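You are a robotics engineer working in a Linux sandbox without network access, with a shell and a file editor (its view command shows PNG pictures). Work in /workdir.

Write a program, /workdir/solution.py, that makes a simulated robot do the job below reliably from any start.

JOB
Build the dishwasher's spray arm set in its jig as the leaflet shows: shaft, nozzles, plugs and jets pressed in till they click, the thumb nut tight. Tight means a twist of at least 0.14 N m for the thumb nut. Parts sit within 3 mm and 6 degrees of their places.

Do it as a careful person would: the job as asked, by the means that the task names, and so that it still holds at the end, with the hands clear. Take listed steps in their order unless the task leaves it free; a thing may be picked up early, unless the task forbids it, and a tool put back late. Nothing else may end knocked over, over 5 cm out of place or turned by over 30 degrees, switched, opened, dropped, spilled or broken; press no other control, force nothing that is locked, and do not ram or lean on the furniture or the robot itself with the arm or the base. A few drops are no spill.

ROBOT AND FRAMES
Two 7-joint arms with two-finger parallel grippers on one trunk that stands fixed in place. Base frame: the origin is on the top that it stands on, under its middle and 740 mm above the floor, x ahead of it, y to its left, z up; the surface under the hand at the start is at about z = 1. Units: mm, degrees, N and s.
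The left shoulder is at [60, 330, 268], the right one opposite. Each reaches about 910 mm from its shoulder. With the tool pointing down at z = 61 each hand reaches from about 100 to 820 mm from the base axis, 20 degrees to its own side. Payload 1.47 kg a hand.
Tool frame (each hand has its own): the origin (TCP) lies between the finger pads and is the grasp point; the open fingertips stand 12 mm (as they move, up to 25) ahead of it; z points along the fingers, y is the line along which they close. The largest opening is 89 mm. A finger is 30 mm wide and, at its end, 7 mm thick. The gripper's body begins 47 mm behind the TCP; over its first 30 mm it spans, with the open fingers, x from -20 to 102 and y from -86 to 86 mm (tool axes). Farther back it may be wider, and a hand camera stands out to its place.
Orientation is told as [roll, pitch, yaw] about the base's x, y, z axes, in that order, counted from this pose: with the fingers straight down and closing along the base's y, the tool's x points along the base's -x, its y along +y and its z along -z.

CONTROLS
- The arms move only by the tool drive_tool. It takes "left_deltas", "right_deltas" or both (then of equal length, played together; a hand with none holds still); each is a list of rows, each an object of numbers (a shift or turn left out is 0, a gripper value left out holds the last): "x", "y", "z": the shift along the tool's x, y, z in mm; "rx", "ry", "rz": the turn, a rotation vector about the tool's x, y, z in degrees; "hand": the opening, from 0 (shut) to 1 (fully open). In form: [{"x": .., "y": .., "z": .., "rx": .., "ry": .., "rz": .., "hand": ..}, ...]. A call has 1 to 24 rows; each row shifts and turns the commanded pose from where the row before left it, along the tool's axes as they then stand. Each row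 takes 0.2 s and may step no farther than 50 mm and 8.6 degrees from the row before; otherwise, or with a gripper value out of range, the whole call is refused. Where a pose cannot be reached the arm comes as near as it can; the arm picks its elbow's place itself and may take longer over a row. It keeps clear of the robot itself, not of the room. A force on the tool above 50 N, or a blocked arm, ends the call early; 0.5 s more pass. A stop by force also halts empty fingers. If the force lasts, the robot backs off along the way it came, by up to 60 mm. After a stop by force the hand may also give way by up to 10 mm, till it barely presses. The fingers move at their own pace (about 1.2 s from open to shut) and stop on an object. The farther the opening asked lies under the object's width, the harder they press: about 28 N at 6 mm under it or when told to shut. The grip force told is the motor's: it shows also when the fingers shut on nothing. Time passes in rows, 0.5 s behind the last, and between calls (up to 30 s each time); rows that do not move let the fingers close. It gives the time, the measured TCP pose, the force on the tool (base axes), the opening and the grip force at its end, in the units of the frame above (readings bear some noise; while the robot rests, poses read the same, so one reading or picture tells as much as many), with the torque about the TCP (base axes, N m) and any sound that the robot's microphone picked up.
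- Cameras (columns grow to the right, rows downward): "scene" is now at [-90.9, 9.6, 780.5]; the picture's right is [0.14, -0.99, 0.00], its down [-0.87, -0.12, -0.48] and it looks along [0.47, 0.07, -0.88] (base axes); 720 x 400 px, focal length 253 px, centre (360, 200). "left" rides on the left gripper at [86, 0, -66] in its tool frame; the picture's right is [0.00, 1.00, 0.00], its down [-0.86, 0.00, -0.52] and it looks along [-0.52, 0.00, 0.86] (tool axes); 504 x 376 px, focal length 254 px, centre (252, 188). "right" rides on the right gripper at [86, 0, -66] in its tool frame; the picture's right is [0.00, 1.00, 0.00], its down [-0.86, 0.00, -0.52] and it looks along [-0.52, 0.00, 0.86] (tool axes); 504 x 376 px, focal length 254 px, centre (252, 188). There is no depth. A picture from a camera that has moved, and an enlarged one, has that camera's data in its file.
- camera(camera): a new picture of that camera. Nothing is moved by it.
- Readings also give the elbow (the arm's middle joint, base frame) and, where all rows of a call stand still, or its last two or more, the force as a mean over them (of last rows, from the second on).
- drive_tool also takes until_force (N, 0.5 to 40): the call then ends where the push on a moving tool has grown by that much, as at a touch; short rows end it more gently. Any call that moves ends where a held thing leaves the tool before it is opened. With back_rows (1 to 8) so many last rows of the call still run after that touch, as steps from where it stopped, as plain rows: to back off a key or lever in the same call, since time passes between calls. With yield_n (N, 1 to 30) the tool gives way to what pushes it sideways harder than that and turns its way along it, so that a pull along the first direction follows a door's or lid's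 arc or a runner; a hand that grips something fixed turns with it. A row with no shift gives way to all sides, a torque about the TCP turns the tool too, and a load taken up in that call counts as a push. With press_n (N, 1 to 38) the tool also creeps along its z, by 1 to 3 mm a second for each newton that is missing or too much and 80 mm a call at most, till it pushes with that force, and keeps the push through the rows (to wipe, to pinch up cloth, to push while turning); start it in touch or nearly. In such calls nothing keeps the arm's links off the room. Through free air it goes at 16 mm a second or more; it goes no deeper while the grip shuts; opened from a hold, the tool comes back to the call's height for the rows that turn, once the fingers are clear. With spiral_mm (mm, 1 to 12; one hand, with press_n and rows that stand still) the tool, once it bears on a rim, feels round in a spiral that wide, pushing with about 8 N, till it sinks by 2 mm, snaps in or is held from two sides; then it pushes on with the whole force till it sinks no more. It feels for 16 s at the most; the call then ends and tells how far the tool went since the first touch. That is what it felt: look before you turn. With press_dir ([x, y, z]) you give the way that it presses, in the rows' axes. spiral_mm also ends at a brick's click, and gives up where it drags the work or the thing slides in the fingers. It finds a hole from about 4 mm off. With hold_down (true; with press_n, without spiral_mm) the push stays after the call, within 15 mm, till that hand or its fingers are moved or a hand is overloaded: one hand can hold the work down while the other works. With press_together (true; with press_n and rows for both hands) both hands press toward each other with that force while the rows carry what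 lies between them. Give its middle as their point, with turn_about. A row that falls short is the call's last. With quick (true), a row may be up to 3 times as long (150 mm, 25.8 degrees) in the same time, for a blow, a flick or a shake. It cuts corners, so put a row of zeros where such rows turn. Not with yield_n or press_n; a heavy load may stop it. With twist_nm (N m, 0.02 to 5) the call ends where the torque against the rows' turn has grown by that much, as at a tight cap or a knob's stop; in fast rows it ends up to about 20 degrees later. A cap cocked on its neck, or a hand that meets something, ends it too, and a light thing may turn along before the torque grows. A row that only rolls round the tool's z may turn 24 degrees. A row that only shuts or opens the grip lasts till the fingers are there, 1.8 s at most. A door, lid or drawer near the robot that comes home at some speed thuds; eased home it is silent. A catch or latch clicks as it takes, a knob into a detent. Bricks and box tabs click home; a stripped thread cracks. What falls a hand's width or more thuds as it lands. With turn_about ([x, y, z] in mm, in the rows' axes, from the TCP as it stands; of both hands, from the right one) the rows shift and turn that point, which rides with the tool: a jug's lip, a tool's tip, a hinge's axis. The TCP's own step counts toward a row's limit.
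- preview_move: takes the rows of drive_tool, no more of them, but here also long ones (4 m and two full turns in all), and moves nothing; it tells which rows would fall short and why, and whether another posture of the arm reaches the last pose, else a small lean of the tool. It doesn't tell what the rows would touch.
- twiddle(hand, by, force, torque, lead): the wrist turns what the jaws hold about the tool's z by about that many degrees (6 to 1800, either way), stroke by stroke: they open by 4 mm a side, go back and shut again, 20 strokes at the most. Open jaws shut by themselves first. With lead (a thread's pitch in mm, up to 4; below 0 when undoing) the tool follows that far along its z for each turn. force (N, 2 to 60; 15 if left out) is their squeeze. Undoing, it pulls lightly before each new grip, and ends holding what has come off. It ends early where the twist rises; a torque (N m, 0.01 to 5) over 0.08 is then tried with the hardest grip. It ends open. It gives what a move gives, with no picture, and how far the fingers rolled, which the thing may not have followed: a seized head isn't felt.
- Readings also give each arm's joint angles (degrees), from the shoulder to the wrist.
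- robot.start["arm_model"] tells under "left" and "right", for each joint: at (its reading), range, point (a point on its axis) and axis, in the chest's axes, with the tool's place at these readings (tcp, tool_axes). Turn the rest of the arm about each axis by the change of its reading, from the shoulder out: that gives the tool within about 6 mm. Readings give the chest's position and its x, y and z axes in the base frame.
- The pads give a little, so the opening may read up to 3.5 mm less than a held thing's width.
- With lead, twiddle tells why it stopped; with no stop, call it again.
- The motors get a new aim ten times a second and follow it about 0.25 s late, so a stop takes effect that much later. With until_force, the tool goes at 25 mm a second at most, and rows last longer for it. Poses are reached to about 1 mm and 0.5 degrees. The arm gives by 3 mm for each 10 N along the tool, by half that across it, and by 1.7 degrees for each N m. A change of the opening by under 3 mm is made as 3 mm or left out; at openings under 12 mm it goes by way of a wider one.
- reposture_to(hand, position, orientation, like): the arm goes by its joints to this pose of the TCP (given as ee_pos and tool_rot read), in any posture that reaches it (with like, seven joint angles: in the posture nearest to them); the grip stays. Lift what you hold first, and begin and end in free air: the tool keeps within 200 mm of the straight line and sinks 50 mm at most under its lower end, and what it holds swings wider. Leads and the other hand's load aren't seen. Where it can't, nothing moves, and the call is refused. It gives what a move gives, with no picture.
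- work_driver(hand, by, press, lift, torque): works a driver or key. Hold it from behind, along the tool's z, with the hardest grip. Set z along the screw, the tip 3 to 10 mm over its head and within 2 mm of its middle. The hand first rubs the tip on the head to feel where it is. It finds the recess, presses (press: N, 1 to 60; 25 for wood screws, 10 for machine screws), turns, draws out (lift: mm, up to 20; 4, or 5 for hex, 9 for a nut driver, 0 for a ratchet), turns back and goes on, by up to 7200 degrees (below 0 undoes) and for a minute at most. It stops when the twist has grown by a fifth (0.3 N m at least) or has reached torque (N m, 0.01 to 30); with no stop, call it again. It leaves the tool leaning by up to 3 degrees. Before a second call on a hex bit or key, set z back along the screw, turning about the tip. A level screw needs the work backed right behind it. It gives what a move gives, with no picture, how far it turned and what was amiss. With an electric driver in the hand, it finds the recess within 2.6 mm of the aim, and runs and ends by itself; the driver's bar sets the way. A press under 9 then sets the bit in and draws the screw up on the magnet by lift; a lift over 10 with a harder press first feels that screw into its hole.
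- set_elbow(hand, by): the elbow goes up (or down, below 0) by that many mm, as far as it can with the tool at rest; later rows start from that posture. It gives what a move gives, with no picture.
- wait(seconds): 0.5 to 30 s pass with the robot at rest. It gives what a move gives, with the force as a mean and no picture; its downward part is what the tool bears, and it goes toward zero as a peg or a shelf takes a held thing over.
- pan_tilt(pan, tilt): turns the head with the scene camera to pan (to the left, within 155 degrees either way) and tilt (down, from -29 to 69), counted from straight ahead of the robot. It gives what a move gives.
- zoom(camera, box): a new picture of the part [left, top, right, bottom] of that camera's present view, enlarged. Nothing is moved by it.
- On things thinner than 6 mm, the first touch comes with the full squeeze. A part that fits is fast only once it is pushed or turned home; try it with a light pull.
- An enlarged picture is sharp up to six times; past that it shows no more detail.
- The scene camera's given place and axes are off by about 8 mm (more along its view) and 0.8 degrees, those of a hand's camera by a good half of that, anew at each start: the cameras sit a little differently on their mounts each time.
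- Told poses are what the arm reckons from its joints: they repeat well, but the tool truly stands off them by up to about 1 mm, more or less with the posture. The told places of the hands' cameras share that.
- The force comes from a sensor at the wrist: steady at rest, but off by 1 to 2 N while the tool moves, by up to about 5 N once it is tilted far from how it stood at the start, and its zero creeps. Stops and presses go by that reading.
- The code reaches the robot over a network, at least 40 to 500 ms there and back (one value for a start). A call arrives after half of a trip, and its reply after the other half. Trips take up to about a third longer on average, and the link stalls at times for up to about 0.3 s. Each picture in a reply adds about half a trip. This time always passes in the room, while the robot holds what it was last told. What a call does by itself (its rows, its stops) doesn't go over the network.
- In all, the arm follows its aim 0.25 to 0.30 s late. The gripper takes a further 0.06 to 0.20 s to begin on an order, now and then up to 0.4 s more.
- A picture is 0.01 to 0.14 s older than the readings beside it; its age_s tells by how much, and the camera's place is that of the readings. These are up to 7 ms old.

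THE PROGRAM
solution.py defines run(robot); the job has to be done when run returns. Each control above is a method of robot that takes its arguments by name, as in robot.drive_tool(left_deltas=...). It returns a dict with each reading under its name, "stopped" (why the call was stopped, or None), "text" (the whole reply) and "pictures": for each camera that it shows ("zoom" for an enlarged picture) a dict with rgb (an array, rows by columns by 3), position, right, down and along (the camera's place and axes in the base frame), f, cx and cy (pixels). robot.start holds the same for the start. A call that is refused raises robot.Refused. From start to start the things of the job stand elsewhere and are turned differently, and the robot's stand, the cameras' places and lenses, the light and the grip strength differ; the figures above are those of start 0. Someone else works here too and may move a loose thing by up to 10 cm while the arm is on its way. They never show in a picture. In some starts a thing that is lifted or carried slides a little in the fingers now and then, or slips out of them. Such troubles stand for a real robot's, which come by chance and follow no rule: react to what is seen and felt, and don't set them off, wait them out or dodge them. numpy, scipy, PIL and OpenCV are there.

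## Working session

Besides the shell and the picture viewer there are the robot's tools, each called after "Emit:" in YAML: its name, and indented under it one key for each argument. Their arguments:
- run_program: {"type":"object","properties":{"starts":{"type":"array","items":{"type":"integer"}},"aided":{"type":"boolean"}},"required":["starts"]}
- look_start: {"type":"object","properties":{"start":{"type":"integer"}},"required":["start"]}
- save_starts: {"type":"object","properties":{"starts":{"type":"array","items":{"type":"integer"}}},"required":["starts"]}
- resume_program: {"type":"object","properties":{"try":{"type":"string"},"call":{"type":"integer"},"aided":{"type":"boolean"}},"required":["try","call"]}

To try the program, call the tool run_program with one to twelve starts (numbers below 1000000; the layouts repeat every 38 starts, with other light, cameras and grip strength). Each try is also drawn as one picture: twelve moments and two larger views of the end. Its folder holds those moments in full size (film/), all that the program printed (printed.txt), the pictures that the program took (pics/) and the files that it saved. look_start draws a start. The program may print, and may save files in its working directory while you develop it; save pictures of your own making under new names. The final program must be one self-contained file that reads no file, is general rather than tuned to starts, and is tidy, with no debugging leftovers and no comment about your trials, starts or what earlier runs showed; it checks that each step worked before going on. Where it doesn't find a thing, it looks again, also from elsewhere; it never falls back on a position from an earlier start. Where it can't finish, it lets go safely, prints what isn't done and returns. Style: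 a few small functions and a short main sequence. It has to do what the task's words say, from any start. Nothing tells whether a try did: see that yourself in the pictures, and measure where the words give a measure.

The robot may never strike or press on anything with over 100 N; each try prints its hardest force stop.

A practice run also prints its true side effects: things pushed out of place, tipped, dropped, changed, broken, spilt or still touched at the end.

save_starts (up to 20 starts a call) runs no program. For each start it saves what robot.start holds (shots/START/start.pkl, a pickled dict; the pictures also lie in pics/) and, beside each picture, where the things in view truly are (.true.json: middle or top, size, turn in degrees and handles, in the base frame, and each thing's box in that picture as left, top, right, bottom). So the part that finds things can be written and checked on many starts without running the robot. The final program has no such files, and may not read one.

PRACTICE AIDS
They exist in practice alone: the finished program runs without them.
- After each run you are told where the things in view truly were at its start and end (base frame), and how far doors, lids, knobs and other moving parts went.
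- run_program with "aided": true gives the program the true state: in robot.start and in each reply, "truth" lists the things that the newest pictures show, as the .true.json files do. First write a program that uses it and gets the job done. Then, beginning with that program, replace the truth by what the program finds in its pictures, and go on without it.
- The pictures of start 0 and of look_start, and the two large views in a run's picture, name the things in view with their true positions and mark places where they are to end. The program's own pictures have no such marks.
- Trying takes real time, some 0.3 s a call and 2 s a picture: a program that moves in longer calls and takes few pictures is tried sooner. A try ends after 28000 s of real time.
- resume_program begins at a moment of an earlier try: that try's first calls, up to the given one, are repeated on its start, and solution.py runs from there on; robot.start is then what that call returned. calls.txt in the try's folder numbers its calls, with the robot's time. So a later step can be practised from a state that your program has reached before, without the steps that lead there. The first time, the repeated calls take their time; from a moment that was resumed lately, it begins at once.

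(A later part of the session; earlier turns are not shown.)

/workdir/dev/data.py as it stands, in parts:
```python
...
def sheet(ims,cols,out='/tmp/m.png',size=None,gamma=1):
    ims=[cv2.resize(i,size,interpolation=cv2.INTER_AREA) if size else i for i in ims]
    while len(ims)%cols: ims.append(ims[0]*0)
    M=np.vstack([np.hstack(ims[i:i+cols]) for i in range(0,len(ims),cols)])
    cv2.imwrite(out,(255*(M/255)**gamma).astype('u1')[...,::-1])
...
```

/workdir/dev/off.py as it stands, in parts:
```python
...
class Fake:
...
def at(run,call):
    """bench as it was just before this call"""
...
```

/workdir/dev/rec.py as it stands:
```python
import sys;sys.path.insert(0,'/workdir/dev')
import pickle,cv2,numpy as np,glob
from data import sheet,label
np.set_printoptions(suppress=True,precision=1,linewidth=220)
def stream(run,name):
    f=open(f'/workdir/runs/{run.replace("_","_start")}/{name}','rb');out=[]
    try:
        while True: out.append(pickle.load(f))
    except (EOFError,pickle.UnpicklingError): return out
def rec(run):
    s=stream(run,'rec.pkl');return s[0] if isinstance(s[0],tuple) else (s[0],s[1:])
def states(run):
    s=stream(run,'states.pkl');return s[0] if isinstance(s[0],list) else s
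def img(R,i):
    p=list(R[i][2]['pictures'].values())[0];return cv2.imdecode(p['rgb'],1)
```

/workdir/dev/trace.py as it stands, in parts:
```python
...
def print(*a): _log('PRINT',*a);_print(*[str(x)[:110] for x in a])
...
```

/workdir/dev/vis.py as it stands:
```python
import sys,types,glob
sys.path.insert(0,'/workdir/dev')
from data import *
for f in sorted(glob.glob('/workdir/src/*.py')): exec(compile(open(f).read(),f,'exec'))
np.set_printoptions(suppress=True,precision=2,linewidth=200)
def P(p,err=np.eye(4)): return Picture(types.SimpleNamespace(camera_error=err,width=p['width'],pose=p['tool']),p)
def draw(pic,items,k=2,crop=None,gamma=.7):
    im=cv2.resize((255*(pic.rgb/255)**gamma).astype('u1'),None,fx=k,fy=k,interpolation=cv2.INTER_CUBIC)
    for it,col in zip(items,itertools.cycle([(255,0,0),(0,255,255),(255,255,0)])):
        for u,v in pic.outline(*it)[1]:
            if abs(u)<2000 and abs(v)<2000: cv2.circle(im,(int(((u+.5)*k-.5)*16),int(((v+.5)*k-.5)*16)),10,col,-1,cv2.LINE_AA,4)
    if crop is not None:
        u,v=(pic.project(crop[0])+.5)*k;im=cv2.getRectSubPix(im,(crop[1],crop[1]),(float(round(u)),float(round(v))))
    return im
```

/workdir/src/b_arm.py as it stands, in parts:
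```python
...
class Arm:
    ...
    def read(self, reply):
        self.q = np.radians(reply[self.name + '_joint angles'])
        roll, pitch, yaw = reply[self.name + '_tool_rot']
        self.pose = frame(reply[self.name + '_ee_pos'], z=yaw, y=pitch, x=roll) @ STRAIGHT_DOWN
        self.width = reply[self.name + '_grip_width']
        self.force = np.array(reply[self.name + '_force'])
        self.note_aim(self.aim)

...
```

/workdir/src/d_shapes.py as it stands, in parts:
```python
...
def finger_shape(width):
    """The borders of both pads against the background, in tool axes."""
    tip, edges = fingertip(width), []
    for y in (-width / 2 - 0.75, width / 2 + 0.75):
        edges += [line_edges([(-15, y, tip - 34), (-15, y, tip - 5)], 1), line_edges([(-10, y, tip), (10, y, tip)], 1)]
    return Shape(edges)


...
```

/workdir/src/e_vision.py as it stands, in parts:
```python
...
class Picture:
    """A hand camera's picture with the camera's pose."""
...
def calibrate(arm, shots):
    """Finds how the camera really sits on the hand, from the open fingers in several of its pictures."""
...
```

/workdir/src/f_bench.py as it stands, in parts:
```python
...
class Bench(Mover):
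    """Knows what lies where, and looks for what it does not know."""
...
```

Emit:
run_program:
  starts: [1,5,15,3,10,11,12,14,16,17,19,20]
  aided: true

```text
start 1: the program ran to its end; ended at 1198 s after 656 calls; force stops 0; side effects: none; picture: runs/031_start1/film.png
truly, at the start (base frame, mm): seal ring middle [412.0, -45.0, 6.0], turned -88.0 degrees; bearing bush middle [593.0, -80.0, 5.0], turned 72.0 degrees; bearing bush middle [494.0, -72.0, 7.0], turned -78.0 degrees; spacer sleeve middle [556.0, -227.0, 12.0], turned -26.0 degrees; wash arm middle [215.0, 260.0, 12.0], turned -71.0 degrees; rinse arm middle [455.0, 209.0, 10.0], turned -92.0 degrees; arm shaft middle [106.0, -102.0, 62.0], turned 121.0 degrees; flush plug middle [511.0, 486.0, 13.0], turned 68.0 degrees; flush plug middle [542.0, 591.0, 13.0], turned -157.0 degrees; wash nozzle middle [425.0, 476.0, 13.0], turned -172.0 degrees; wash nozzle middle [441.0, 676.0, 11.0], turned 137.0 degrees; wash nozzle middle [503.0, 427.0, 13.0], turned -2.0 degrees; rinse jet middle [494.0, -200.0, 11.0], turned 77.0 degrees; rinse jet middle [315.0, -94.0, 13.0], turned -39.0 degrees; rinse jet middle [579.0, -166.0, 11.0], turned -23.0 degrees; rinse jet middle [226.0, -55.0, 13.0], turned 68.0 degrees
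truly, at the end (base frame, mm): bearing bush middle [369.0, 231.0, 117.0], turned 13.0 degrees; spacer sleeve middle [369.0, 230.0, 84.0], turned 3.0 degrees; wash arm middle [369.0, 231.0, 62.0], turned -90.0 degrees; rinse arm middle [369.0, 230.0, 104.0], turned -90.0 degrees; arm shaft middle [369.0, 230.0, 76.0], turned 180.0 degrees; flush plug middle [369.0, 64.0, 75.0], turned -7.0 degrees; flush plug middle [369.0, 398.0, 75.0], turned -128.0 degrees; wash nozzle middle [369.0, 276.0, 75.0], turned -31.0 degrees; rinse jet middle [368.0, 305.0, 115.0], turned 108.0 degrees; rinse jet middle [369.0, 155.0, 115.0], turned 7.0 degrees; rinse jet middle [368.0, 395.0, 115.0], turned 112.0 degrees; rinse jet middle [369.0, 65.0, 115.0], turned 39.0 degrees; thumb nut middle [369.0, 230.0, 132.0], turned 16.0 degrees
real 2760 cpu 164 MB 376

start 5: the program ran to its end; ended at 1356 s after 698 calls; force stops 0; side effects: none; picture: runs/031_start5/film.png
truly, at the start (base frame, mm): seal ring middle [549.0, -376.0, 5.0], turned -56.0 degrees; bearing bush middle [456.0, -270.0, 7.0], turned 6.0 degrees; wash arm middle [214.0, 24.0, 12.0], turned 78.0 degrees; rinse arm middle [471.0, 31.0, 10.0], turned -91.0 degrees; arm shaft middle [387.0, -269.0, 64.0], turned -55.0 degrees; flush plug middle [558.0, 436.0, 11.0], turned 108.0 degrees; flush plug middle [316.0, 443.0, 13.0], turned 173.0 degrees; wash nozzle middle [559.0, 323.0, 11.0], turned -99.0 degrees; wash nozzle middle [579.0, 287.0, 11.0], turned -31.0 degrees; wash nozzle middle [390.0, 429.0, 13.0], turned 7.0 degrees; rinse jet middle [604.0, -245.0, 11.0], turned 9.0 degrees; rinse jet middle [523.0, -423.0, 13.0], turned -151.0 degrees; rinse jet middle [301.0,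 -245.0, 13.0], turned 115.0 degrees; thumb nut middle [480.0, -223.0, 11.0], turned 72.0 degrees; spray arm jig middle [369.0, 30.0, 55.0], turned -90.0 degrees; leaflet middle [648.0, 41.0, 133.0], turned -92.0 degrees
truly, at the end (base frame, mm): bearing bush middle [370.0, 30.0, 117.0], turned 18.0 degrees; spacer sleeve middle [369.0, 30.0, 84.0], turned 77.0 degrees; wash arm middle [369.0, 29.0, 62.0], turned 90.0 degrees; rinse arm middle [369.0, 29.0, 104.0], turned -90.0 degrees; arm shaft middle [369.0, 30.0, 76.0], turned -90.0 degrees; flush plug middle [369.0, -138.0, 75.0], turned 109.0 degrees; flush plug middle [368.0, 196.0, 75.0], turned 137.0 degrees; wash nozzle middle [369.0, -56.0, 75.0], turned 170.0 degrees; wash nozzle middle [368.0, 154.0, 75.0], turned 95.0 degrees; wash nozzle middle [368.0, 114.0, 75.0], turned -67.0 degrees; wash nozzle middle [369.0, -96.0, 75.0], turned -53.0 degrees; wash nozzle middle [368.0, 74.0, 75.0], turned 90.0 degrees; wash nozzle middle [369.0, -16.0, 75.0], turned 111.0 degrees; rinse jet middle [368.0, 104.0, 115.0], turned -138.0 degrees; rinse jet middle [369.0, -136.0, 115.0], turned 85.0 degrees; thumb nut middle [369.0, 30.0, 132.0], turned 155.0 degrees
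Setback: the plug slipped out of the fingers
Setback: the plug is not in its seat
Setback: no arm reaches there
real 2932 cpu 163 MB 293

start 15: the program ran to its end; ended at 1506 s after 699 calls; force stops 0; side effects: none; picture: runs/031_start15/film.png
truly, at the start (base frame, mm): seal ring middle [525.0, -183.0, 6.0], turned -170.0 degrees; bearing bush middle [267.0, -162.0, 7.0], turned 77.0 degrees; spacer sleeve middle [236.0, -85.0, 14.0], turned -167.0 degrees; wash arm middle [221.0, 141.0, 12.0], turned 71.0 degrees; rinse arm middle [466.0, 39.0, 10.0], turned -91.0 degrees; arm shaft middle [473.0, -244.0, 64.0], turned -25.0 degrees; flush plug middle [344.0, 334.0, 13.0], turned 177.0 degrees; flush plug middle [533.0, 526.0, 11.0], turned 85.0 degrees; wash nozzle middle [514.0, 250.0, 13.0], turned 5.0 degrees; wash nozzle middle [529.0, 436.0, 13.0], turned -83.0 degrees; wash nozzle middle [525.0, 284.0, 13.0], turned -13.0 degrees; wash nozzle middle [400.0, 491.0, 10.0], turned 180.0 degrees; wash nozzle middle [457.0, 337.0, 13.0], turned -33.0 degrees; rinse jet middle [422.0, -233.0, 13.0], turned -140.0 degrees; rinse jet middle [585.0, -185.0, 11.0], turned 13.0 degrees; rinse jet middle [591.0, -226.0, 11.0], turned -167.0 degrees
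truly, at the end (base frame, mm): bearing bush middle [369.0, 80.0, 117.0], turned -52.0 degrees; spacer sleeve middle [369.0, 80.0, 84.0], turned -139.0 degrees; wash arm middle [368.0, 79.0, 62.0], turned 90.0 degrees; rinse arm middle [368.0, 80.0, 104.0], turned -90.0 degrees; arm shaft middle [369.0, 80.0, 76.0], turned 0.0 degrees; wash nozzle middle [368.0, 124.0, 75.0], turned 5.0 degrees; wash nozzle middle [369.0, 34.0, 75.0], turned -93.0 degrees; rinse jet middle [369.0, -85.0, 115.0], turned 53.0 degrees; thumb nut middle [369.0, 80.0, 132.0], turned 139.0 degrees
real 3355 cpu 203 MB 292

start 3: the program ran to its end; ended at 1249 s after 671 calls; force stops 0; side effects: none; picture: runs/031_start3/film.png
truly, at the start (base frame, mm): seal ring middle [204.0, -248.0, 5.0], turned 75.0 degrees; bearing bush middle [278.0, -174.0, 7.0], turned -50.0 degrees; bearing bush middle [239.0, -78.0, 7.0], turned -122.0 degrees; spacer sleeve middle [272.0, -333.0, 14.0], turned -16.0 degrees; wash arm middle [132.0, 8.0, 10.0], turned 99.0 degrees; rinse arm middle [474.0, -69.0, 10.0], turned -89.0 degrees; arm shaft middle [432.0, -334.0, 64.0], turned 102.0 degrees; flush plug middle [224.0, 206.0, 13.0], turned 133.0 degrees; flush plug middle [349.0, 340.0, 13.0], turned 81.0 degrees; wash nozzle middle [433.0, 364.0, 11.0], turned 74.0 degrees; wash nozzle middle [260.0, 10.0, 13.0], turned 179.0 degrees; wash nozzle middle [522.0, -27.0, 13.0], turned 126.0 degrees; wash nozzle middle [478.0, 313.0, 13.0], turned 105.0 degrees; wash nozzle middle [344.0, 381.0, 11.0], turned 52.0 degrees; wash nozzle middle [248.0, 157.0, 10.0], turned -68.0 degrees; rinse jet middle [446.0, -399.0, 13.0], turned 171.0 degrees
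truly, at the end (base frame, mm): bearing bush middle [369.0, -69.0, 117.0], turned -92.0 degrees; spacer sleeve middle [369.0, -69.0, 84.0], turned -30.0 degrees; wash arm middle [369.0, -71.0, 62.0], turned 90.0 degrees; rinse arm middle [369.0, -71.0, 104.0], turned -90.0 degrees; arm shaft middle [369.0, -70.0, 76.0], turned 179.0 degrees; flush plug middle [369.0, -238.0, 75.0], turned 118.0 degrees; flush plug middle [368.0, 96.0, 75.0], turned 21.0 degrees; wash nozzle middle [368.0, 15.0, 75.0], turned 59.0 degrees; wash nozzle middle [368.0, -26.0, 75.0], turned -175.0 degrees; wash nozzle middle [368.0, 54.0, 75.0], turned 20.0 degrees; rinse jet middle [368.0, 4.0, 115.0], turned -113.0 degrees; rinse jet middle [368.0, 94.0, 115.0], turned 44.0 degrees; rinse jet middle [369.0, -146.0, 115.0], turned 56.0 degrees; rinse jet middle [369.0, -236.0, 115.0], turned 103.0 degrees; thumb nut middle [369.0, -70.0, 132.0], turned 33.0 degrees
Setback: the nozzle is not where it was seen
Setback: no grasp fits the nozzle as it lay
real 2842 cpu 172 MB 412

start 10: the program ran to its end; ended at 1376 s after 731 calls; force stops 0; side effects: none; picture: runs/031_start10/film.png
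truly, at the start (base frame, mm): bearing bush middle [331.0, -399.0, 7.0], turned 14.0 degrees; spacer sleeve middle [168.0, -424.0, 12.0], turned -54.0 degrees; wash arm middle [267.0, -12.0, 12.0], turned -90.0 degrees; rinse arm middle [482.0, -67.0, 10.0], turned -100.0 degrees; arm shaft middle [511.0, -327.0, 64.0], turned -148.0 degrees; flush plug middle [484.0, 203.0, 13.0], turned -142.0 degrees; wash nozzle middle [342.0, 320.0, 13.0], turned -41.0 degrees; wash nozzle middle [555.0, 252.0, 11.0], turned 93.0 degrees; wash nozzle middle [279.0, 393.0, 11.0], turned -173.0 degrees; rinse jet middle [593.0, -514.0, 11.0], turned -115.0 degrees; thumb nut middle [633.0, -459.0, 9.0], turned 63.0 degrees; spray arm jig middle [370.0, -70.0, 55.0], turned -90.0 degrees; leaflet middle [650.0, -83.0, 133.0], turned -89.0 degrees; nozzle holder middle [379.0, 250.0, 10.0], turned -90.0 degrees; jet holder middle [380.0, -462.0, 10.0], turned -90.0 degrees
truly, at the end (base frame, mm): bearing bush middle [370.0, -70.0, 117.0], turned 104.0 degrees; spacer sleeve middle [369.0, -70.0, 84.0], turned -175.0 degrees; wash arm middle [369.0, -70.0, 62.0], turned -90.0 degrees; rinse arm middle [369.0, -71.0, 104.0], turned -90.0 degrees; arm shaft middle [369.0, -70.0, 76.0], turned -88.0 degrees; wash nozzle middle [369.0, -155.0, 75.0], turned -93.0 degrees; wash nozzle middle [368.0, 16.0, 75.0], turned 70.0 degrees; wash nozzle middle [369.0, -115.0, 75.0], turned 145.0 degrees; wash nozzle middle [368.0, -25.0, 75.0], turned -137.0 degrees; thumb nut middle [369.0, -70.0, 132.0], turned 93.0 degrees
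Setback: the fingers missed the plug
Setback: the left arm has no free way
Setback: the left arm has no free way
Setback: the nozzle did not find its way in
Setback: the left arm has no free way
real 3092 cpu 187 MB 293

start 11: the program ran to its end; ended at 1274 s after 675 calls; force stops 0; side effects: none; picture: runs/031_start11/film.png
truly, at the start (base frame, mm): seal ring middle [104.0, 71.0, 4.0], turned 177.0 degrees; bearing bush middle [196.0, -200.0, 5.0], turned -128.0 degrees; bearing bush middle [563.0, -236.0, 5.0], turned 174.0 degrees; spacer sleeve middle [455.0, -184.0, 14.0], turned 156.0 degrees; wash arm middle [277.0, 128.0, 12.0], turned -93.0 degrees; rinse arm middle [491.0, 97.0, 10.0], turned -92.0 degrees; arm shaft middle [393.0, -159.0, 64.0], turned -142.0 degrees; flush plug middle [186.0, 262.0, 11.0], turned -158.0 degrees; wash nozzle middle [413.0, 495.0, 13.0], turned -165.0 degrees; wash nozzle middle [458.0, 508.0, 13.0], turned 159.0 degrees; wash nozzle middle [323.0, 439.0, 21.0], turned 46.0 degrees; wash nozzle middle [576.0, 461.0, 11.0], turned -116.0 degrees; wash nozzle middle [381.0, 560.0, 11.0], turned -77.0 degrees; rinse jet middle [444.0, 69.0, 13.0], turned 89.0 degrees; thumb nut middle [173.0, 175.0, 9.0], turned -125.0 degrees; nozzle holder middle [392.0, 417.0, 10.0], turned -88.0 degrees
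truly, at the end (base frame, mm): bearing bush middle [196.0, -200.0, 5.0], turned -128.0 degrees; spacer sleeve middle [261.0, -42.0, 14.0], turned -172.0 degrees; wash arm middle [365.0, 129.0, 62.0], turned -91.0 degrees; rinse arm middle [491.0, 97.0, 10.0], turned -92.0 degrees; arm shaft middle [365.0, 129.0, 76.0], turned -91.0 degrees; flush plug middle [361.0, -38.0, 75.0], turned 157.0 degrees; flush plug middle [194.0, 408.0, 11.0], turned -109.0 degrees; wash nozzle middle [141.0, 429.0, 11.0], turned 178.0 degrees; wash nozzle middle [413.0, 495.0, 13.0], turned -165.0 degrees; wash nozzle middle [458.0, 508.0, 13.0], turned 159.0 degrees; wash nozzle middle [323.0, 439.0, 21.0], turned 46.0 degrees; wash nozzle middle [381.0, 560.0, 11.0], turned -77.0 degrees; rinse jet middle [444.0, 69.0, 13.0], turned 89.0 degrees; thumb nut middle [173.0, 175.0, 9.0], turned -125.0 degrees
Setback: the bush is not where it was seen
Setback: the plug is not where it was seen
Setback: the plug is not where it was seen
Setback: the plug is not where it was seen
Setback: the plug is not where it was seen
Setback: the plug is not where it was seen
Setback: the plug is not where it was seen
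Setback: the plug sits askew in the fingers
Setback: the plug sits askew in the fingers
Setback: the plug is not where it was seen
Setback: the plug is not where it was seen
Setback: the plug is not where it was seen
Setback: the plug is not where it was seen
Setback: the plug is not where it was seen
Setback: the plug is not where it was seen
Setback: the plug is not where it was seen
Setback: the plug is not where it was seen
Setback: the plug is not where it was seen
Setback: the plug is not where it was seen
Not done: the plug and the parts after it are not mounted
real 2480 cpu 449 MB 364

start 12: the program ran to its end; ended at 1287 s after 651 calls; force stops 0; side effects: none; picture: runs/031_start12/film.png
truly, at the start (base frame, mm): seal ring middle [595.0, -354.0, 4.0], turned -68.0 degrees; bearing bush middle [436.0, -364.0, 7.0], turned -18.0 degrees; bearing bush middle [500.0, -399.0, 7.0], turned 58.0 degrees; spacer sleeve middle [254.0, -133.0, 14.0], turned -98.0 degrees; wash arm middle [150.0, 20.0, 10.0], turned 103.0 degrees; rinse arm middle [496.0, -123.0, 10.0], turned 92.0 degrees; arm shaft middle [619.0, -430.0, 62.0], turned -17.0 degrees; flush plug middle [564.0, 260.0, 11.0], turned -113.0 degrees; flush plug middle [283.0, 48.0, 13.0], turned 155.0 degrees; wash nozzle middle [448.0, 40.0, 13.0], turned -99.0 degrees; wash nozzle middle [581.0, 158.0, 11.0], turned 178.0 degrees; wash nozzle middle [517.0, 239.0, 13.0], turned -81.0 degrees; wash nozzle middle [622.0, 206.0, 11.0], turned 135.0 degrees; rinse jet middle [556.0, -437.0, 11.0], turned -172.0 degrees; rinse jet middle [358.0, -353.0, 13.0], turned -115.0 degrees; thumb nut middle [290.0, -305.0, 11.0], turned -71.0 degrees
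truly, at the end (base frame, mm): bearing bush middle [369.0, -70.0, 117.0], turned 149.0 degrees; spacer sleeve middle [370.0, -70.0, 84.0], turned -127.0 degrees; wash arm middle [369.0, -71.0, 62.0], turned 90.0 degrees; rinse arm middle [369.0, -71.0, 104.0], turned 90.0 degrees; arm shaft middle [369.0, -70.0, 76.0], turned 1.0 degrees; flush plug middle [370.0, 96.0, 75.0], turned -158.0 degrees; flush plug middle [368.0, -238.0, 75.0], turned 65.0 degrees; wash nozzle middle [369.0, -116.0, 75.0], turned -143.0 degrees; wash nozzle middle [369.0, -156.0, 75.0], turned -140.0 degrees; wash nozzle middle [368.0, -196.0, 75.0], turned 45.0 degrees; rinse jet middle [369.0, -146.0, 115.0], turned 43.0 degrees; thumb nut middle [369.0, -70.0, 132.0], turned -42.0 degrees
real 2993 cpu 165 MB 405

start 14: the program ran to its end; ended at 1565 s after 820 calls; force stops 0; side effects: none; picture: runs/031_start14/film.png
truly, at the start (base frame, mm): seal ring middle [198.0, -177.0, 5.0], turned 36.0 degrees; bearing bush middle [120.0, -98.0, 5.0], turned 106.0 degrees; bearing bush middle [259.0, -157.0, 7.0], turned -80.0 degrees; spacer sleeve middle [323.0, -242.0, 14.0], turned 25.0 degrees; wash arm middle [192.0, 183.0, 11.0], turned 80.0 degrees; rinse arm middle [494.0, 33.0, 10.0], turned -96.0 degrees; arm shaft middle [563.0, -345.0, 63.0], turned -163.0 degrees; flush plug middle [386.0, 471.0, 11.0], turned 139.0 degrees; flush plug middle [283.0, 149.0, 13.0], turned -102.0 degrees; wash nozzle middle [294.0, 467.0, 11.0], turned -128.0 degrees; wash nozzle middle [433.0, 132.0, 13.0], turned -8.0 degrees; wash nozzle middle [328.0, 279.0, 13.0], turned -4.0 degrees; wash nozzle middle [601.0, 274.0, 11.0], turned 46.0 degrees; wash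 nozzle middle [298.0, 503.0, 11.0], turned -92.0 degrees; wash nozzle middle [504.0, 340.0, 13.0], turned 165.0 degrees; rinse jet middle [513.0, -305.0, 13.0], turned 44.0 degrees
truly, at the end (base frame, mm): bearing bush middle [370.0, 30.0, 117.0], turned 91.0 degrees; spacer sleeve middle [369.0, 30.0, 84.0], turned 8.0 degrees; wash arm middle [370.0, 31.0, 62.0], turned 90.0 degrees; rinse arm middle [370.0, 30.0, 104.0], turned -90.0 degrees; arm shaft middle [369.0, 30.0, 76.0], turned -90.0 degrees; flush plug middle [368.0, 198.0, 75.0], turned 58.0 degrees; wash nozzle middle [370.0, -94.0, 75.0], turned -143.0 degrees; wash nozzle middle [369.0, 76.0, 75.0], turned -68.0 degrees; wash nozzle middle [370.0, -14.0, 75.0], turned -45.0 degrees; wash nozzle middle [369.0, 156.0, 75.0], turned 178.0 degrees; rinse jet middle [369.0, 105.0, 115.0], turned -89.0 degrees; thumb nut middle [369.0, 30.0, 132.0], turned -140.0 degrees
real 3357 cpu 290 MB 305

start 16: the program ran to its end; ended at 1215 s after 623 calls; force stops 0; side effects: none; picture: runs/031_start16/film.png
truly, at the start (base frame, mm): seal ring middle [496.0, -332.0, 6.0], turned -34.0 degrees; bearing bush middle [589.0, -418.0, 5.0], turned 26.0 degrees; bearing bush middle [541.0, -431.0, 7.0], turned -4.0 degrees; rinse arm middle [502.0, -66.0, 10.0], turned -90.0 degrees; arm shaft middle [189.0, -475.0, 62.0], turned 111.0 degrees; flush plug middle [582.0, 224.0, 11.0], turned -94.0 degrees; wash nozzle middle [521.0, 195.0, 13.0], turned 176.0 degrees; wash nozzle middle [539.0, 271.0, 13.0], turned -73.0 degrees; wash nozzle middle [437.0, -13.0, 13.0], turned 118.0 degrees; wash nozzle middle [441.0, 173.0, 13.0], turned -166.0 degrees; rinse jet middle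 [612.0, -480.0, 11.0], turned 27.0 degrees; rinse jet middle [368.0, -330.0, 13.0], turned 175.0 degrees; rinse jet middle [434.0, -362.0, 13.0], turned -111.0 degrees; thumb nut middle [176.0, -384.0, 9.0], turned 171.0 degrees; leaflet middle [641.0, -77.0, 133.0], turned -89.0 degrees; spray arm jig middle [370.0, -70.0, 55.0], turned -90.0 degrees
truly, at the end (base frame, mm): bearing bush middle [369.0, -70.0, 117.0], turned 83.0 degrees; spacer sleeve middle [369.0, -70.0, 84.0], turned -138.0 degrees; wash arm middle [369.0, -70.0, 62.0], turned 90.0 degrees; rinse arm middle [369.0, -71.0, 104.0], turned -90.0 degrees; arm shaft middle [369.0, -70.0, 76.0], turned -179.0 degrees; wash nozzle middle [369.0, -155.0, 75.0], turned 64.0 degrees; wash nozzle middle [368.0, 15.0, 75.0], turned 176.0 degrees; wash nozzle middle [369.0, -25.0, 75.0], turned 180.0 degrees; wash nozzle middle [369.0, -115.0, 75.0], turned 180.0 degrees; thumb nut middle [369.0, -70.0, 132.0], turned 81.0 degrees
Setback: the bush slipped out of the fingers
real 2790 cpu 145 MB 291

start 17: the program ran to its end; ended at 1260 s after 638 calls; force stops 0; side effects: none; picture: runs/031_start17/film.png
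truly, at the start (base frame, mm): seal ring middle [564.0, -135.0, 4.0], turned 180.0 degrees; bearing bush middle [536.0, -198.0, 5.0], turned -132.0 degrees; bearing bush middle [118.0, 112.0, 5.0], turned 165.0 degrees; spacer sleeve middle [157.0, 43.0, 14.0], turned 76.0 degrees; wash arm middle [211.0, 180.0, 12.0], turned -90.0 degrees; rinse arm middle [437.0, 135.0, 10.0], turned -92.0 degrees; arm shaft middle [224.0, -114.0, 64.0], turned -15.0 degrees; flush plug middle [343.0, 613.0, 11.0], turned 64.0 degrees; flush plug middle [476.0, 441.0, 13.0], turned 52.0 degrees; wash nozzle middle [510.0, 531.0, 11.0], turned 16.0 degrees; wash nozzle middle [538.0, 594.0, 11.0], turned 48.0 degrees; wash nozzle middle [461.0, 546.0, 13.0], turned 158.0 degrees; wash nozzle middle [387.0, 334.0, 13.0], turned -47.0 degrees; wash nozzle middle [555.0, 478.0, 11.0], turned 161.0 degrees; rinse jet middle [472.0, -200.0, 13.0], turned 147.0 degrees; rinse jet middle [416.0, -169.0, 13.0], turned 175.0 degrees
truly, at the end (base frame, mm): bearing bush middle [320.0, 180.0, 117.0], turned -56.0 degrees; spacer sleeve middle [319.0, 180.0, 84.0], turned 133.0 degrees; wash arm middle [319.0, 180.0, 62.0], turned -90.0 degrees; rinse arm middle [319.0, 181.0, 104.0], turned -90.0 degrees; arm shaft middle [319.0, 180.0, 76.0], turned 0.0 degrees; wash nozzle middle [320.0, 265.0, 75.0], turned 0.0 degrees; wash nozzle middle [320.0, 305.0, 75.0], turned -132.0 degrees; wash nozzle middle [320.0, 225.0, 75.0], turned 62.0 degrees; rinse jet middle [319.0, 106.0, 115.0], turned 180.0 degrees; rinse jet middle [318.0, 346.0, 115.0], turned -62.0 degrees; rinse jet middle [318.0, 256.0, 115.0], turned -149.0 degrees; rinse jet middle [319.0, 16.0, 115.0], turned -170.0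 degrees; thumb nut middle [319.0, 180.0, 132.0], turned -22.0 degrees
real 2761 cpu 172 MB 289

start 19: the program ran to its end; ended at 1175 s after 648 calls; force stops 0; side effects: none; picture: runs/031_start19/film.png
truly, at the start (base frame, mm): seal ring middle [633.0, -33.0, 4.0], turned 175.0 degrees; bearing bush middle [561.0, 81.0, 5.0], turned -83.0 degrees; spacer sleeve middle [153.0, 230.0, 12.0], turned 42.0 degrees; wash arm middle [267.0, 330.0, 12.0], turned -89.0 degrees; rinse arm middle [451.0, 212.0, 10.0], turned -91.0 degrees; arm shaft middle [115.0, 72.0, 62.0], turned 46.0 degrees; flush plug middle [518.0, 605.0, 13.0], turned 104.0 degrees; flush plug middle [267.0, 569.0, 13.0], turned 46.0 degrees; wash nozzle middle [339.0, 812.0, 11.0], turned -123.0 degrees; wash nozzle middle [488.0, 499.0, 13.0], turned 95.0 degrees; wash nozzle middle [444.0, 540.0, 13.0], turned -147.0 degrees; rinse jet middle [397.0, 49.0, 13.0], turned -141.0 degrees; rinse jet middle [167.0, 188.0, 11.0], turned 19.0 degrees; rinse jet middle [231.0, -29.0, 13.0], turned -35.0 degrees; rinse jet middle [635.0, 21.0, 11.0], turned 31.0 degrees; thumb nut middle [265.0, 34.0, 11.0], turned 84.0 degrees
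truly, at the end (base frame, mm): bearing bush middle [370.0, 330.0, 117.0], turned -84.0 degrees; spacer sleeve middle [370.0, 330.0, 84.0], turned 117.0 degrees; wash arm middle [369.0, 329.0, 62.0], turned -90.0 degrees; rinse arm middle [369.0, 331.0, 104.0], turned -90.0 degrees; arm shaft middle [369.0, 330.0, 76.0], turned 178.0 degrees; flush plug middle [368.0, 496.0, 75.0], turned 134.0 degrees; flush plug middle [369.0, 162.0, 75.0], turned -59.0 degrees; wash nozzle middle [368.0, 454.0, 75.0], turned 177.0 degrees; wash nozzle middle [369.0, 374.0, 75.0], turned 81.0 degrees; wash nozzle middle [368.0, 414.0, 75.0], turned -110.0 degrees; wash nozzle middle [369.0, 284.0, 75.0], turned 124.0 degrees; rinse jet middle [370.0, 166.0, 115.0], turned -97.0 degrees; rinse jet middle [369.0, 256.0, 115.0], turned 36.0 degrees; rinse jet middle [369.0, 406.0, 115.0], turned 25.0 degrees; rinse jet middle [368.0, 496.0, 115.0], turned 166.0 degrees; thumb nut middle [369.0, 330.0, 132.0], turned -166.0 degrees
real 2751 cpu 157 MB 384

start 20: the program ran to its end; ended at 1253 s after 627 calls; force stops 0; side effects: none; picture: runs/031_start20/film.png
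truly, at the start (base frame, mm): seal ring middle [246.0, -171.0, 6.0], turned -12.0 degrees; bearing bush middle [497.0, -516.0, 7.0], turned 153.0 degrees; bearing bush middle [452.0, -393.0, 7.0], turned -108.0 degrees; spacer sleeve middle [674.0, -417.0, 12.0], turned 169.0 degrees; wash arm middle [153.0, -53.0, 10.0], turned 86.0 degrees; rinse arm middle [454.0, -55.0, 10.0], turned -90.0 degrees; arm shaft middle [243.0, -383.0, 64.0], turned 69.0 degrees; wash nozzle middle [503.0, 12.0, 13.0], turned -41.0 degrees; wash nozzle middle [503.0, 65.0, 13.0], turned 68.0 degrees; wash nozzle middle [518.0, 199.0, 13.0], turned 93.0 degrees; wash nozzle middle [529.0, 334.0, 13.0], turned -105.0 degrees; wash nozzle middle [491.0, 339.0, 13.0], turned -165.0 degrees; wash nozzle middle [328.0, 336.0, 13.0], turned 141.0 degrees; rinse jet middle [520.0, -353.0, 13.0], turned 115.0 degrees; rinse jet middle [297.0, -354.0, 13.0], turned 53.0 degrees; rinse jet middle [494.0, -286.0, 13.0], turned 75.0 degrees
truly, at the end (base frame, mm): bearing bush middle [370.0, -70.0, 117.0], turned 167.0 degrees; spacer sleeve middle [370.0, -70.0, 84.0], turned -155.0 degrees; wash arm middle [369.0, -69.0, 62.0], turned 90.0 degrees; rinse arm middle [369.0, -71.0, 104.0], turned -90.0 degrees; arm shaft middle [369.0, -70.0, 76.0], turned 91.0 degrees; wash nozzle middle [369.0, -114.0, 75.0], turned 39.0 degrees; rinse jet middle [369.0, -146.0, 115.0], turned -111.0 degrees; thumb nut middle [369.0, -70.0, 132.0], turned 2.0 degrees
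Setback: the fingers missed the plug
real 2921 cpu 149 MB 339
```

```bash
cd /workdir && cp -r src /tmp/src_031 && grep -v "drive" runs/031_start11/log.txt | sed 's/  */ /g' | cut -c1-230 | head -95
```

```text
 0 0.0 cal left 0.58 [-0.4 9.8 16.1] r[ 0. -0. 0.2]
 0 0.0 cal right 0.96 [ 1.6 -0.9 1.3] r[-0. 0. 0.1]
 7 13.0 STOCK
 20 16.1 scan left [324. 512. 239.] pics 12 nozzle holder[388 411 18]t0 plug[200 406 11]t0 nozzle[409 485 13]t0 nozzle[452 497 13]t0 nozzle[379 547 13]t0 plug[190 267 11]t1
 38 46.7 scan left [190. -94. 239.] pics 16 seal ring[114 72 4]t1 plug[ 445 -175 13]t0 jet[ 241 -134 12]t0 jet[199 31 10]t0 jet[163 -37 10]t0 shaft[ 235 -355 17]t1 jet[436 66 12]t0
 49 83.3 scan left [570. 533. 239.] pics 9 nozzle[568 474 11]t0 nozzle[415 508 13]t0 nozzle[458 520 13]t0 nozzle[385 570 11]t0
 68 108.6 scan left [ 550. -214. 237.] pics 17 plug[ 466 -177 13]t0
 84 149.4 scan left [204. 191. 238.] pics 15
 102 180.1 scan left [504. 191. 238.] pics 17 rinse arm[499 99 18]t0 plug[213 259 13]t60 jet[453 73 12]t0
 116 216.6 scan left [ 11. 591. 238.] pics 12 nozzle[126 444 11]t1 plug[175 423 11]t1 sleeve[-14 364 11]t90
 137 246.4 scan right [490. 318. 238.] pics 17 nozzle[575 460 11]t0
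 151 277.7 scan right [ 64. -148. 318.] pics 13 jet[ 241 -146 12]t0 bush[ 195 -202 5]t0 thumb nut[172 173 9]t1
 166 300.0 scan right [ 404. -269. 318.] pics 14 jet holder[ 379 -263 18]t0 bush[ 562 -238 5]t0 shaft[ 392 -160 17]t0
 175 329.1 scan left [476. 572. 318.] pics 7
 184 346.0 scan right [175. 32. 319.] pics 7 wash arm[276 128 22]t0 nozzle[141 430 11]t0
 184 346.0 MOUNT shaft (0.0, 0.0, 14.0)
 188 363.5 refresh right True shaft[ 394 -159 17]t1 [1.4 1.5 0. ]
 196 375.9 hold 0.7 [-0.7 -0.1 0.3] r[ 0.1 -0.5 -0.8] at [ -0.5 -0.1 105. ]
 197 375.9 locate True 0.2 0.54 [ 7.3 3.3 -0. ] r[0. 0. 0.3] at [369.9 129.8 14. ]
 198 379.4 home [369.8 129.7 119. ] now [369.8 130.1 141.1]
 207 396.6 SHOVE True [ 1 0 -2]121.7 [0 0 0]120.1 [ 0 -1 4]120.0 [1 0 6]119.9 [0 0 9]119.8 [ 0 0 12]119.7 [ 2 3 13]118.8 [ 1 1 -2]118.8
 209 399.4 MOUNT seal ring (0.0, 0.0, 20.0)
 214 406.7 refresh right True seal ring[105 71 4]t1 [-9.7 -1. 0. ]
 221 417.4 hold 0.64 [-0.1 0.1 0. ] r[-0. 1.3 -0. ] at [-0.3 0.1 26.9]
 222 417.4 locate True 0.66 0.66 [-0.1 -0.3 -0. ] r[0. 0. 0.] at [369.7 129.5 34. ]
 223 419.3 home [370.1 130.4 60.9] now [370.4 130.8 173.6]
 231 437.4 locate True 0.6 0.6 [-0. 0.6 -0. ] r[0. 0. 0.] at [369.7 130.2 34. ]
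 231 437.4 is_in True 0.78 [0.7 0.6 0.5] r[0.1 0.6 0. ]
 231 437.4 MOUNT bush (0.0, 0.0, 28.0)
 237 448.3 refresh left False bush[ 195 -202 5]t0 [0. 0. 0.]
 240 453.8 refresh left False bush[ 195 -202 5]t0 [0. 0. 0.]
 240 453.8 PRINT Setback: the bush is not where it was seen
 245 463.8 refresh right True bush[ 563 -236 5]t0 [0.8 1.4 0. ]
 254 477.7 hold 0.67 [0.6 0. 0. ] r[-0. 1.4 0. ] at [ 0.3 0. 27.8]
 255 477.7 locate True 0.65 0.64 [ 0.3 -0.1 -0. ] r[0. 0. 0.] at [370. 130. 42.]
 256 479.8 home [370.1 130.3 69.8] now [370. 130.7 174.7]
 264 498.3 locate True 0.6 0.6 [ 0.1 -0.1 0. ] r[0. 0. 0.] at [370. 129.9 42. ]
 264 498.3 is_in True 0.82 [0.6 0.5 1.2] r[-0. 0.2 0. ]
 264 498.3 MOUNT wash arm (0.0, 0.0, 38.0)
 269 505.5 refresh right True wash arm[278 128 22]t0 [ 1.7 -0.3 -0.3]
 276 516.2 hold 0.71 [ 0.4 -0.1 0. ] r[-0. -0.1 0. ] at [ 0.2 -0.1 34.7]
 276 516.2 locate True 0.59 0.59 [-0.8 -0. -0. ] r[0. 0. 0.4] at [369.3 129.8 52. ]
 277 516.2 locate True 0.57 0.57 [ 0.2 -0.1 -0. ] r[0. 0. 0.] at [369.5 129.8 52. ]
 278 518.6 home [369.5 129.4 86.7] now [370.2 129.5 182.2]
 286 538.9 locate True 0.24 0.39 [-5.2 11.6 0. ] r[ 0. 0. -0.4] at [364.3 141.4 52. ]
 286 538.9 is_in True 0.51 [ 0.4 -0.3 0.1] r[-0.7 -1.4 0. ]
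 286 538.9 MOUNT plug (0.0, -167.0, 12.0)
 290 547.4 refresh left False plug[ 445 -175 13]t0 [0. 0. 0.]
 293 551.8 refresh left False plug[ 445 -175 13]t0 [0. 0. 0.]
 293 551.8 PRINT Setback: the plug is not where it was seen
 297 557.8 refresh left True plug[ 463 -191 13]t179 [ -3.1 -14.6 0. ]
 302 570.3 refresh right False plug[ 463 -191 13]t179 [0. 0. 0.]
 305 575.4 refresh right False plug[ 463 -191 13]t179 [0. 0. 0.]
 305 575.4 PRINT Setback: the plug is not where it was seen
 310 584.2 refresh right True plug[188 261 11]t0 [-2.3 -5.4 0. ]
 317 596.8 hold 0.69 [0.1 0. 0. ] r[ 0. -0.5 0. ] at [-0.3 0. 37.6]
 318 596.8 locate True 0.33 0.88 [ -0.2 -12.7 -0. ] r[ 0. 0. -0.2] at [362.5 -38.3 64. ]
 319 598.8 home [362.5 -38.3 101.6] now [362.4 -37.7 119.9]
 324 610.4 HOLE True dabs 1 dz -0.5 sunk 2.8
 330 618.8 SHOVE True [2 1 1]104.8 [3 1 1]102.8 [3 0 5]102.6 [1 1 9]102.5 [ 3 3 11]101.5 [ 2 4 -2]101.7
 332 621.8 MOUNT plug (0.0, 167.0, 12.0)
 338 633.4 refresh left False plug[200 406 11]t0 [0. 0. 0.]
 342 641.3 refresh left False plug[200 406 11]t0 [0. 0. 0.]
 342 641.3 PRINT Setback: the plug is not where it was seen
 347 650.4 refresh left False plug[175 423 11]t1 [0. 0. 0.]
 351 658.4 refresh left False plug[175 423 11]t1 [0. 0. 0.]
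 351 658.4 PRINT Setback: the plug is not where it was seen
 357 671.0 refresh right False plug[213 259 13]t60 [0. 0. 0.]
 361 677.4 refresh right False plug[213 259 13]t60 [0. 0. 0.]
 361 677.4 PRINT Setback: the plug is not where it was seen
 371 687.1 scan left [230. 318. 238.] pics 7 plug[193 396 11]t0 nozzle[144 417 11]t0 nozzle[443 485 13]t0
 376 706.8 refresh left False plug[193 396 11]t0 [0. 0. 0.]
 380 714.2 refresh left False plug[193 396 11]t0 [0. 0. 0.]
 380 714.2 PRINT Setback: the plug is not where it was seen
 396 718.8 scan left [ 431. -153. 238.] pics 15 plug[ 458 -174 13]t180
 401 755.0 refresh right False plug[ 458 -174 13]t180 [0. 0. 0.]
 404 763.1 refresh left True plug[ 445 -188 12]t90 [-12.9 -14.7 -0.8]
 408 770.1 refresh left False plug[ 445 -188 12]t90 [0. 0. 0.]
 412 776.5 refresh left True plug[ 444 -177 13]t0 [-1.3 11.4 0.8]
 416 792.2 refresh left True plug[ 442 -180 13]t1 [-1.1 -2.7 0. ]
 423 804.0 hold 0.26 [-0.7 0.1 2.7] r[-0. -1.8 -0. ] at [-1.4 0.1 41.4]
 423 804.0 PRINT Setback: the plug sits askew in the fingers
 423 804.0 PUTDOWN left plug 2
 433 829.1 refresh left True plug[511 501 13]t0 [1. 9.7 2.9]
 441 841.9 hold 0.25 [-0.9 0.3 2. ] r[-0. -3.2 -0. ] at [-1.3 0.3 39.8]
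 441 841.9 PRINT Setback: the plug sits askew in the fingers
 441 841.9 PUTDOWN left plug 3
 452 871.5 refresh left False plug[251 -49 11]t0 [0. 0. 0.]
 456 879.6 refresh right False plug[251 -49 11]t0 [0. 0. 0.]
 456 879.6 PRINT Setback: the plug is not where it was seen
 469 888.4 scan left [210. -89. 238.] pics 10 plug[265 -41 13]t0 bush[ 202 -188 5]t0
 473 906.5 refresh left False plug[265 -41 13]t0 [0. 0. 0.]
 476 913.2 refresh right False plug[265 -41 13]t0 [0. 0. 0.]
 476 913.2 PRINT Setback: the plug is not where it was seen
 485 922.8 scan left [229. 412. 238.] pics 6 plug[201 401 11]t0
```

```bash
cd /workdir && grep -h " cal " runs/0{23,25,29,31}_*/log.txt | sed 's/  */ /g' | cut -d' ' -f6- | sort | tr '\n' ';' | sed 's/ r\[[^]]*\]//g' | cut -c1-2500; cat > /tmp/t1.py <<'EOF'
exec(open('/workdir/dev/off.py').read())
st,R=rec('031_11');b=Bench(Fake(st));a=b.arms[0];print(calibrate(a,[st['pictures']['left']]))
p=Picture(a,st['pictures']['left']);ims=[draw(p,[(finger_shape(a.width),p.tool)],1)]
shots=[st['pictures']['left']]
for i,(n,k,r) in enumerate(R[:200]):
    if n=='camera' and k['camera']=='left':
        d=r['pictures']['left'];d=dict(d,rgb=cv2.imdecode(d['rgb'],1));shots.append(d);b,_=at('031_11',i);a=b.arms[0]
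        s=calibrate(a,[d]);e=a.camera_error[:3,3];s2=calibrate(a,shots[::-1]);print(i,round(s,2),e,round(s2,2),a.camera_error[:3,3]);p=Picture(a,d)
        if len(ims)<3: ims.append(draw(p,[(finger_shape(a.width),p.tool)],1))
sheet(ims,3)
EOF
python3 /tmp/t1.py
```

```text
0.58 [-0.4 9.8 16.1];0.89 [ 4.7 -0.5 3.4];0.89 [-3.8 3.6 -1.8];0.9 [ 4.7 -0.9 2.4];0.91 [ 0.3 -0.5 -8.5];0.91 [ 0.3 4.1 -3.9];0.91 [ 4.7 -1.9 3.9];0.91 [-0. 3.1 -8.9];0.92 [ -0. 2.7 -10.1];0.92 [ -0. 2.7 -10.1];0.92 [ 3. 2.2 -8.2];0.92 [ 3. 2.2 -8.2];0.92 [ 3.7 -0.9 7.7];0.92 [ 4.2 -3.6 -3.7];0.92 [-4.2 -3.9 4.3];0.92 [-4.2 -4.3 3.3];0.92 [-4.2 -4.3 3.3];0.93 [ 2.1 4.7 -3.3];0.93 [-1.8 -1.6 7.8];0.94 [ 0.7 -1.4 -3.5];0.94 [-1.7 2.9 -0.2];0.94 [-2. 4.5 -7.2];0.94 [-2. 4.5 -7.2];0.94 [-2. 4.9 -6.1];0.94 [-2.8 -0.1 -8.9];0.94 [-3.8 -0.3 10.4];0.94 [-4.2 -2. 6.1];0.95 [ 0.2 -3.7 0.7];0.95 [ 0.4 -1. 13. ];0.95 [ 0.7 -0.9 -2.4];0.95 [ 2.8 1.4 -4.2];0.95 [-0.1 -3.4 3.4];0.95 [-0.6 0.9 -0.4];0.95 [-1.2 3.3 -6.4];0.95 [-2. -6.1 1. ];0.95 [-2.3 2. -6.1];0.95 [-2.5 -0.5 7. ];0.96 [ 0.4 -0.6 13.9];0.96 [ 1.2 2.1 -5. ];0.96 [ 1.3 -2. 1.1];0.96 [ 1.6 -0.9 1.3];0.96 [ 2.6 -3.5 -4.4];0.96 [ 2.8 -3.4 -2.2];0.96 [ 2.8 -5.9 -2.5];0.96 [ 2.9 4.9 -1.5];0.96 [ 3.2 -4.3 8.9];0.96 [ 3.2 -4.8 7.9];0.96 [-0. 0.2 -4.5];0.96 [-0. 0.2 -4.5];0.96 [-0.4 -2.9 3.9];0.96 [-0.4 1.2 2.7];0.96 [-0.9 -2. 5.9];0.96 [-1.7 -3.2 -6.5];0.96 [-1.8 -2.6 0.3];0.96 [-2.5 -0.9 6. ];0.96 [-2.5 -0.9 6. ];0.96 [-3.4 -4.2 -2.5];0.96 [-4.3 -0.2 2. ];0.96 [-4.6 -2.6 3.1];0.96 [-5.5 -2.7 -6.7];0.96 [-5.8 1.4 2.5];0.96 [0.7 0.6 5.7];0.96 [0.7 1. 6.7];0.96 [2.7 4.3 7.7];0.96 [2.7 4.3 7.7];0.97 [ 2. 0.4 -4.3];0.97 [ 2. 0.8 -3.2];0.97 [-0.8 0.7 -9.1];0.97 [-1.8 0.5 -8.1];0.97 [-1.8 0.5 -8.1];0.97 [-1.9 0.3 0.4];0.97 [0.1 2.1 9.1];0.97 [2.6 0. 9.2];0.97 [3.2 1.9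 2.2];0.97 [4.1 2.5 7.4];0.97 [8.9 5.2 2.2];0.98 [ 0.1 2. -2.9];0.98 [-1. 1.2 -3.3];0.98 [-1.6 2.4 -7.5];0.98 [-5.3 -4.6 4.1];
0.5776962766487144
2 0.87 [ 6.6  2.3 -1.2] 0.93 [ 6.6  2.4 -1.2]
4 0.9 [ 6.6  2.4 -1.3] 0.97 [ 6.6  2.4 -1.2]
6 0.71 [ 6.5  2.2 -1.5] 0.97 [ 6.6  2.3 -1.2]
8 0.97 [ 6.5  2.3 -1.4] 0.98 [ 6.6  2.3 -1.3]
22 0.87 [ 6.4  2.2 -1.2] 0.98 [ 6.5  2.3 -1.2]
40 0.95 [ 6.6  2.4 -1.3] 0.98 [ 6.5  2.3 -1.2]
51 0.89 [ 6.6  2.2 -1.3] 0.98 [ 6.6  2.3 -1.2]
69 0.88 [ 6.5  2.2 -1.4] 0.98 [ 6.6  2.3 -1.2]
85 0.79 [ 6.6  2.3 -1.2] 0.98 [ 6.6  2.3 -1.2]
104 0.96 [ 6.5  2.3 -1.2] 0.98 [ 6.6  2.3 -1.2]
168 0.91 [ 6.6  2.4 -1.3] 0.98 [ 6.6  2.3 -1.2]
```

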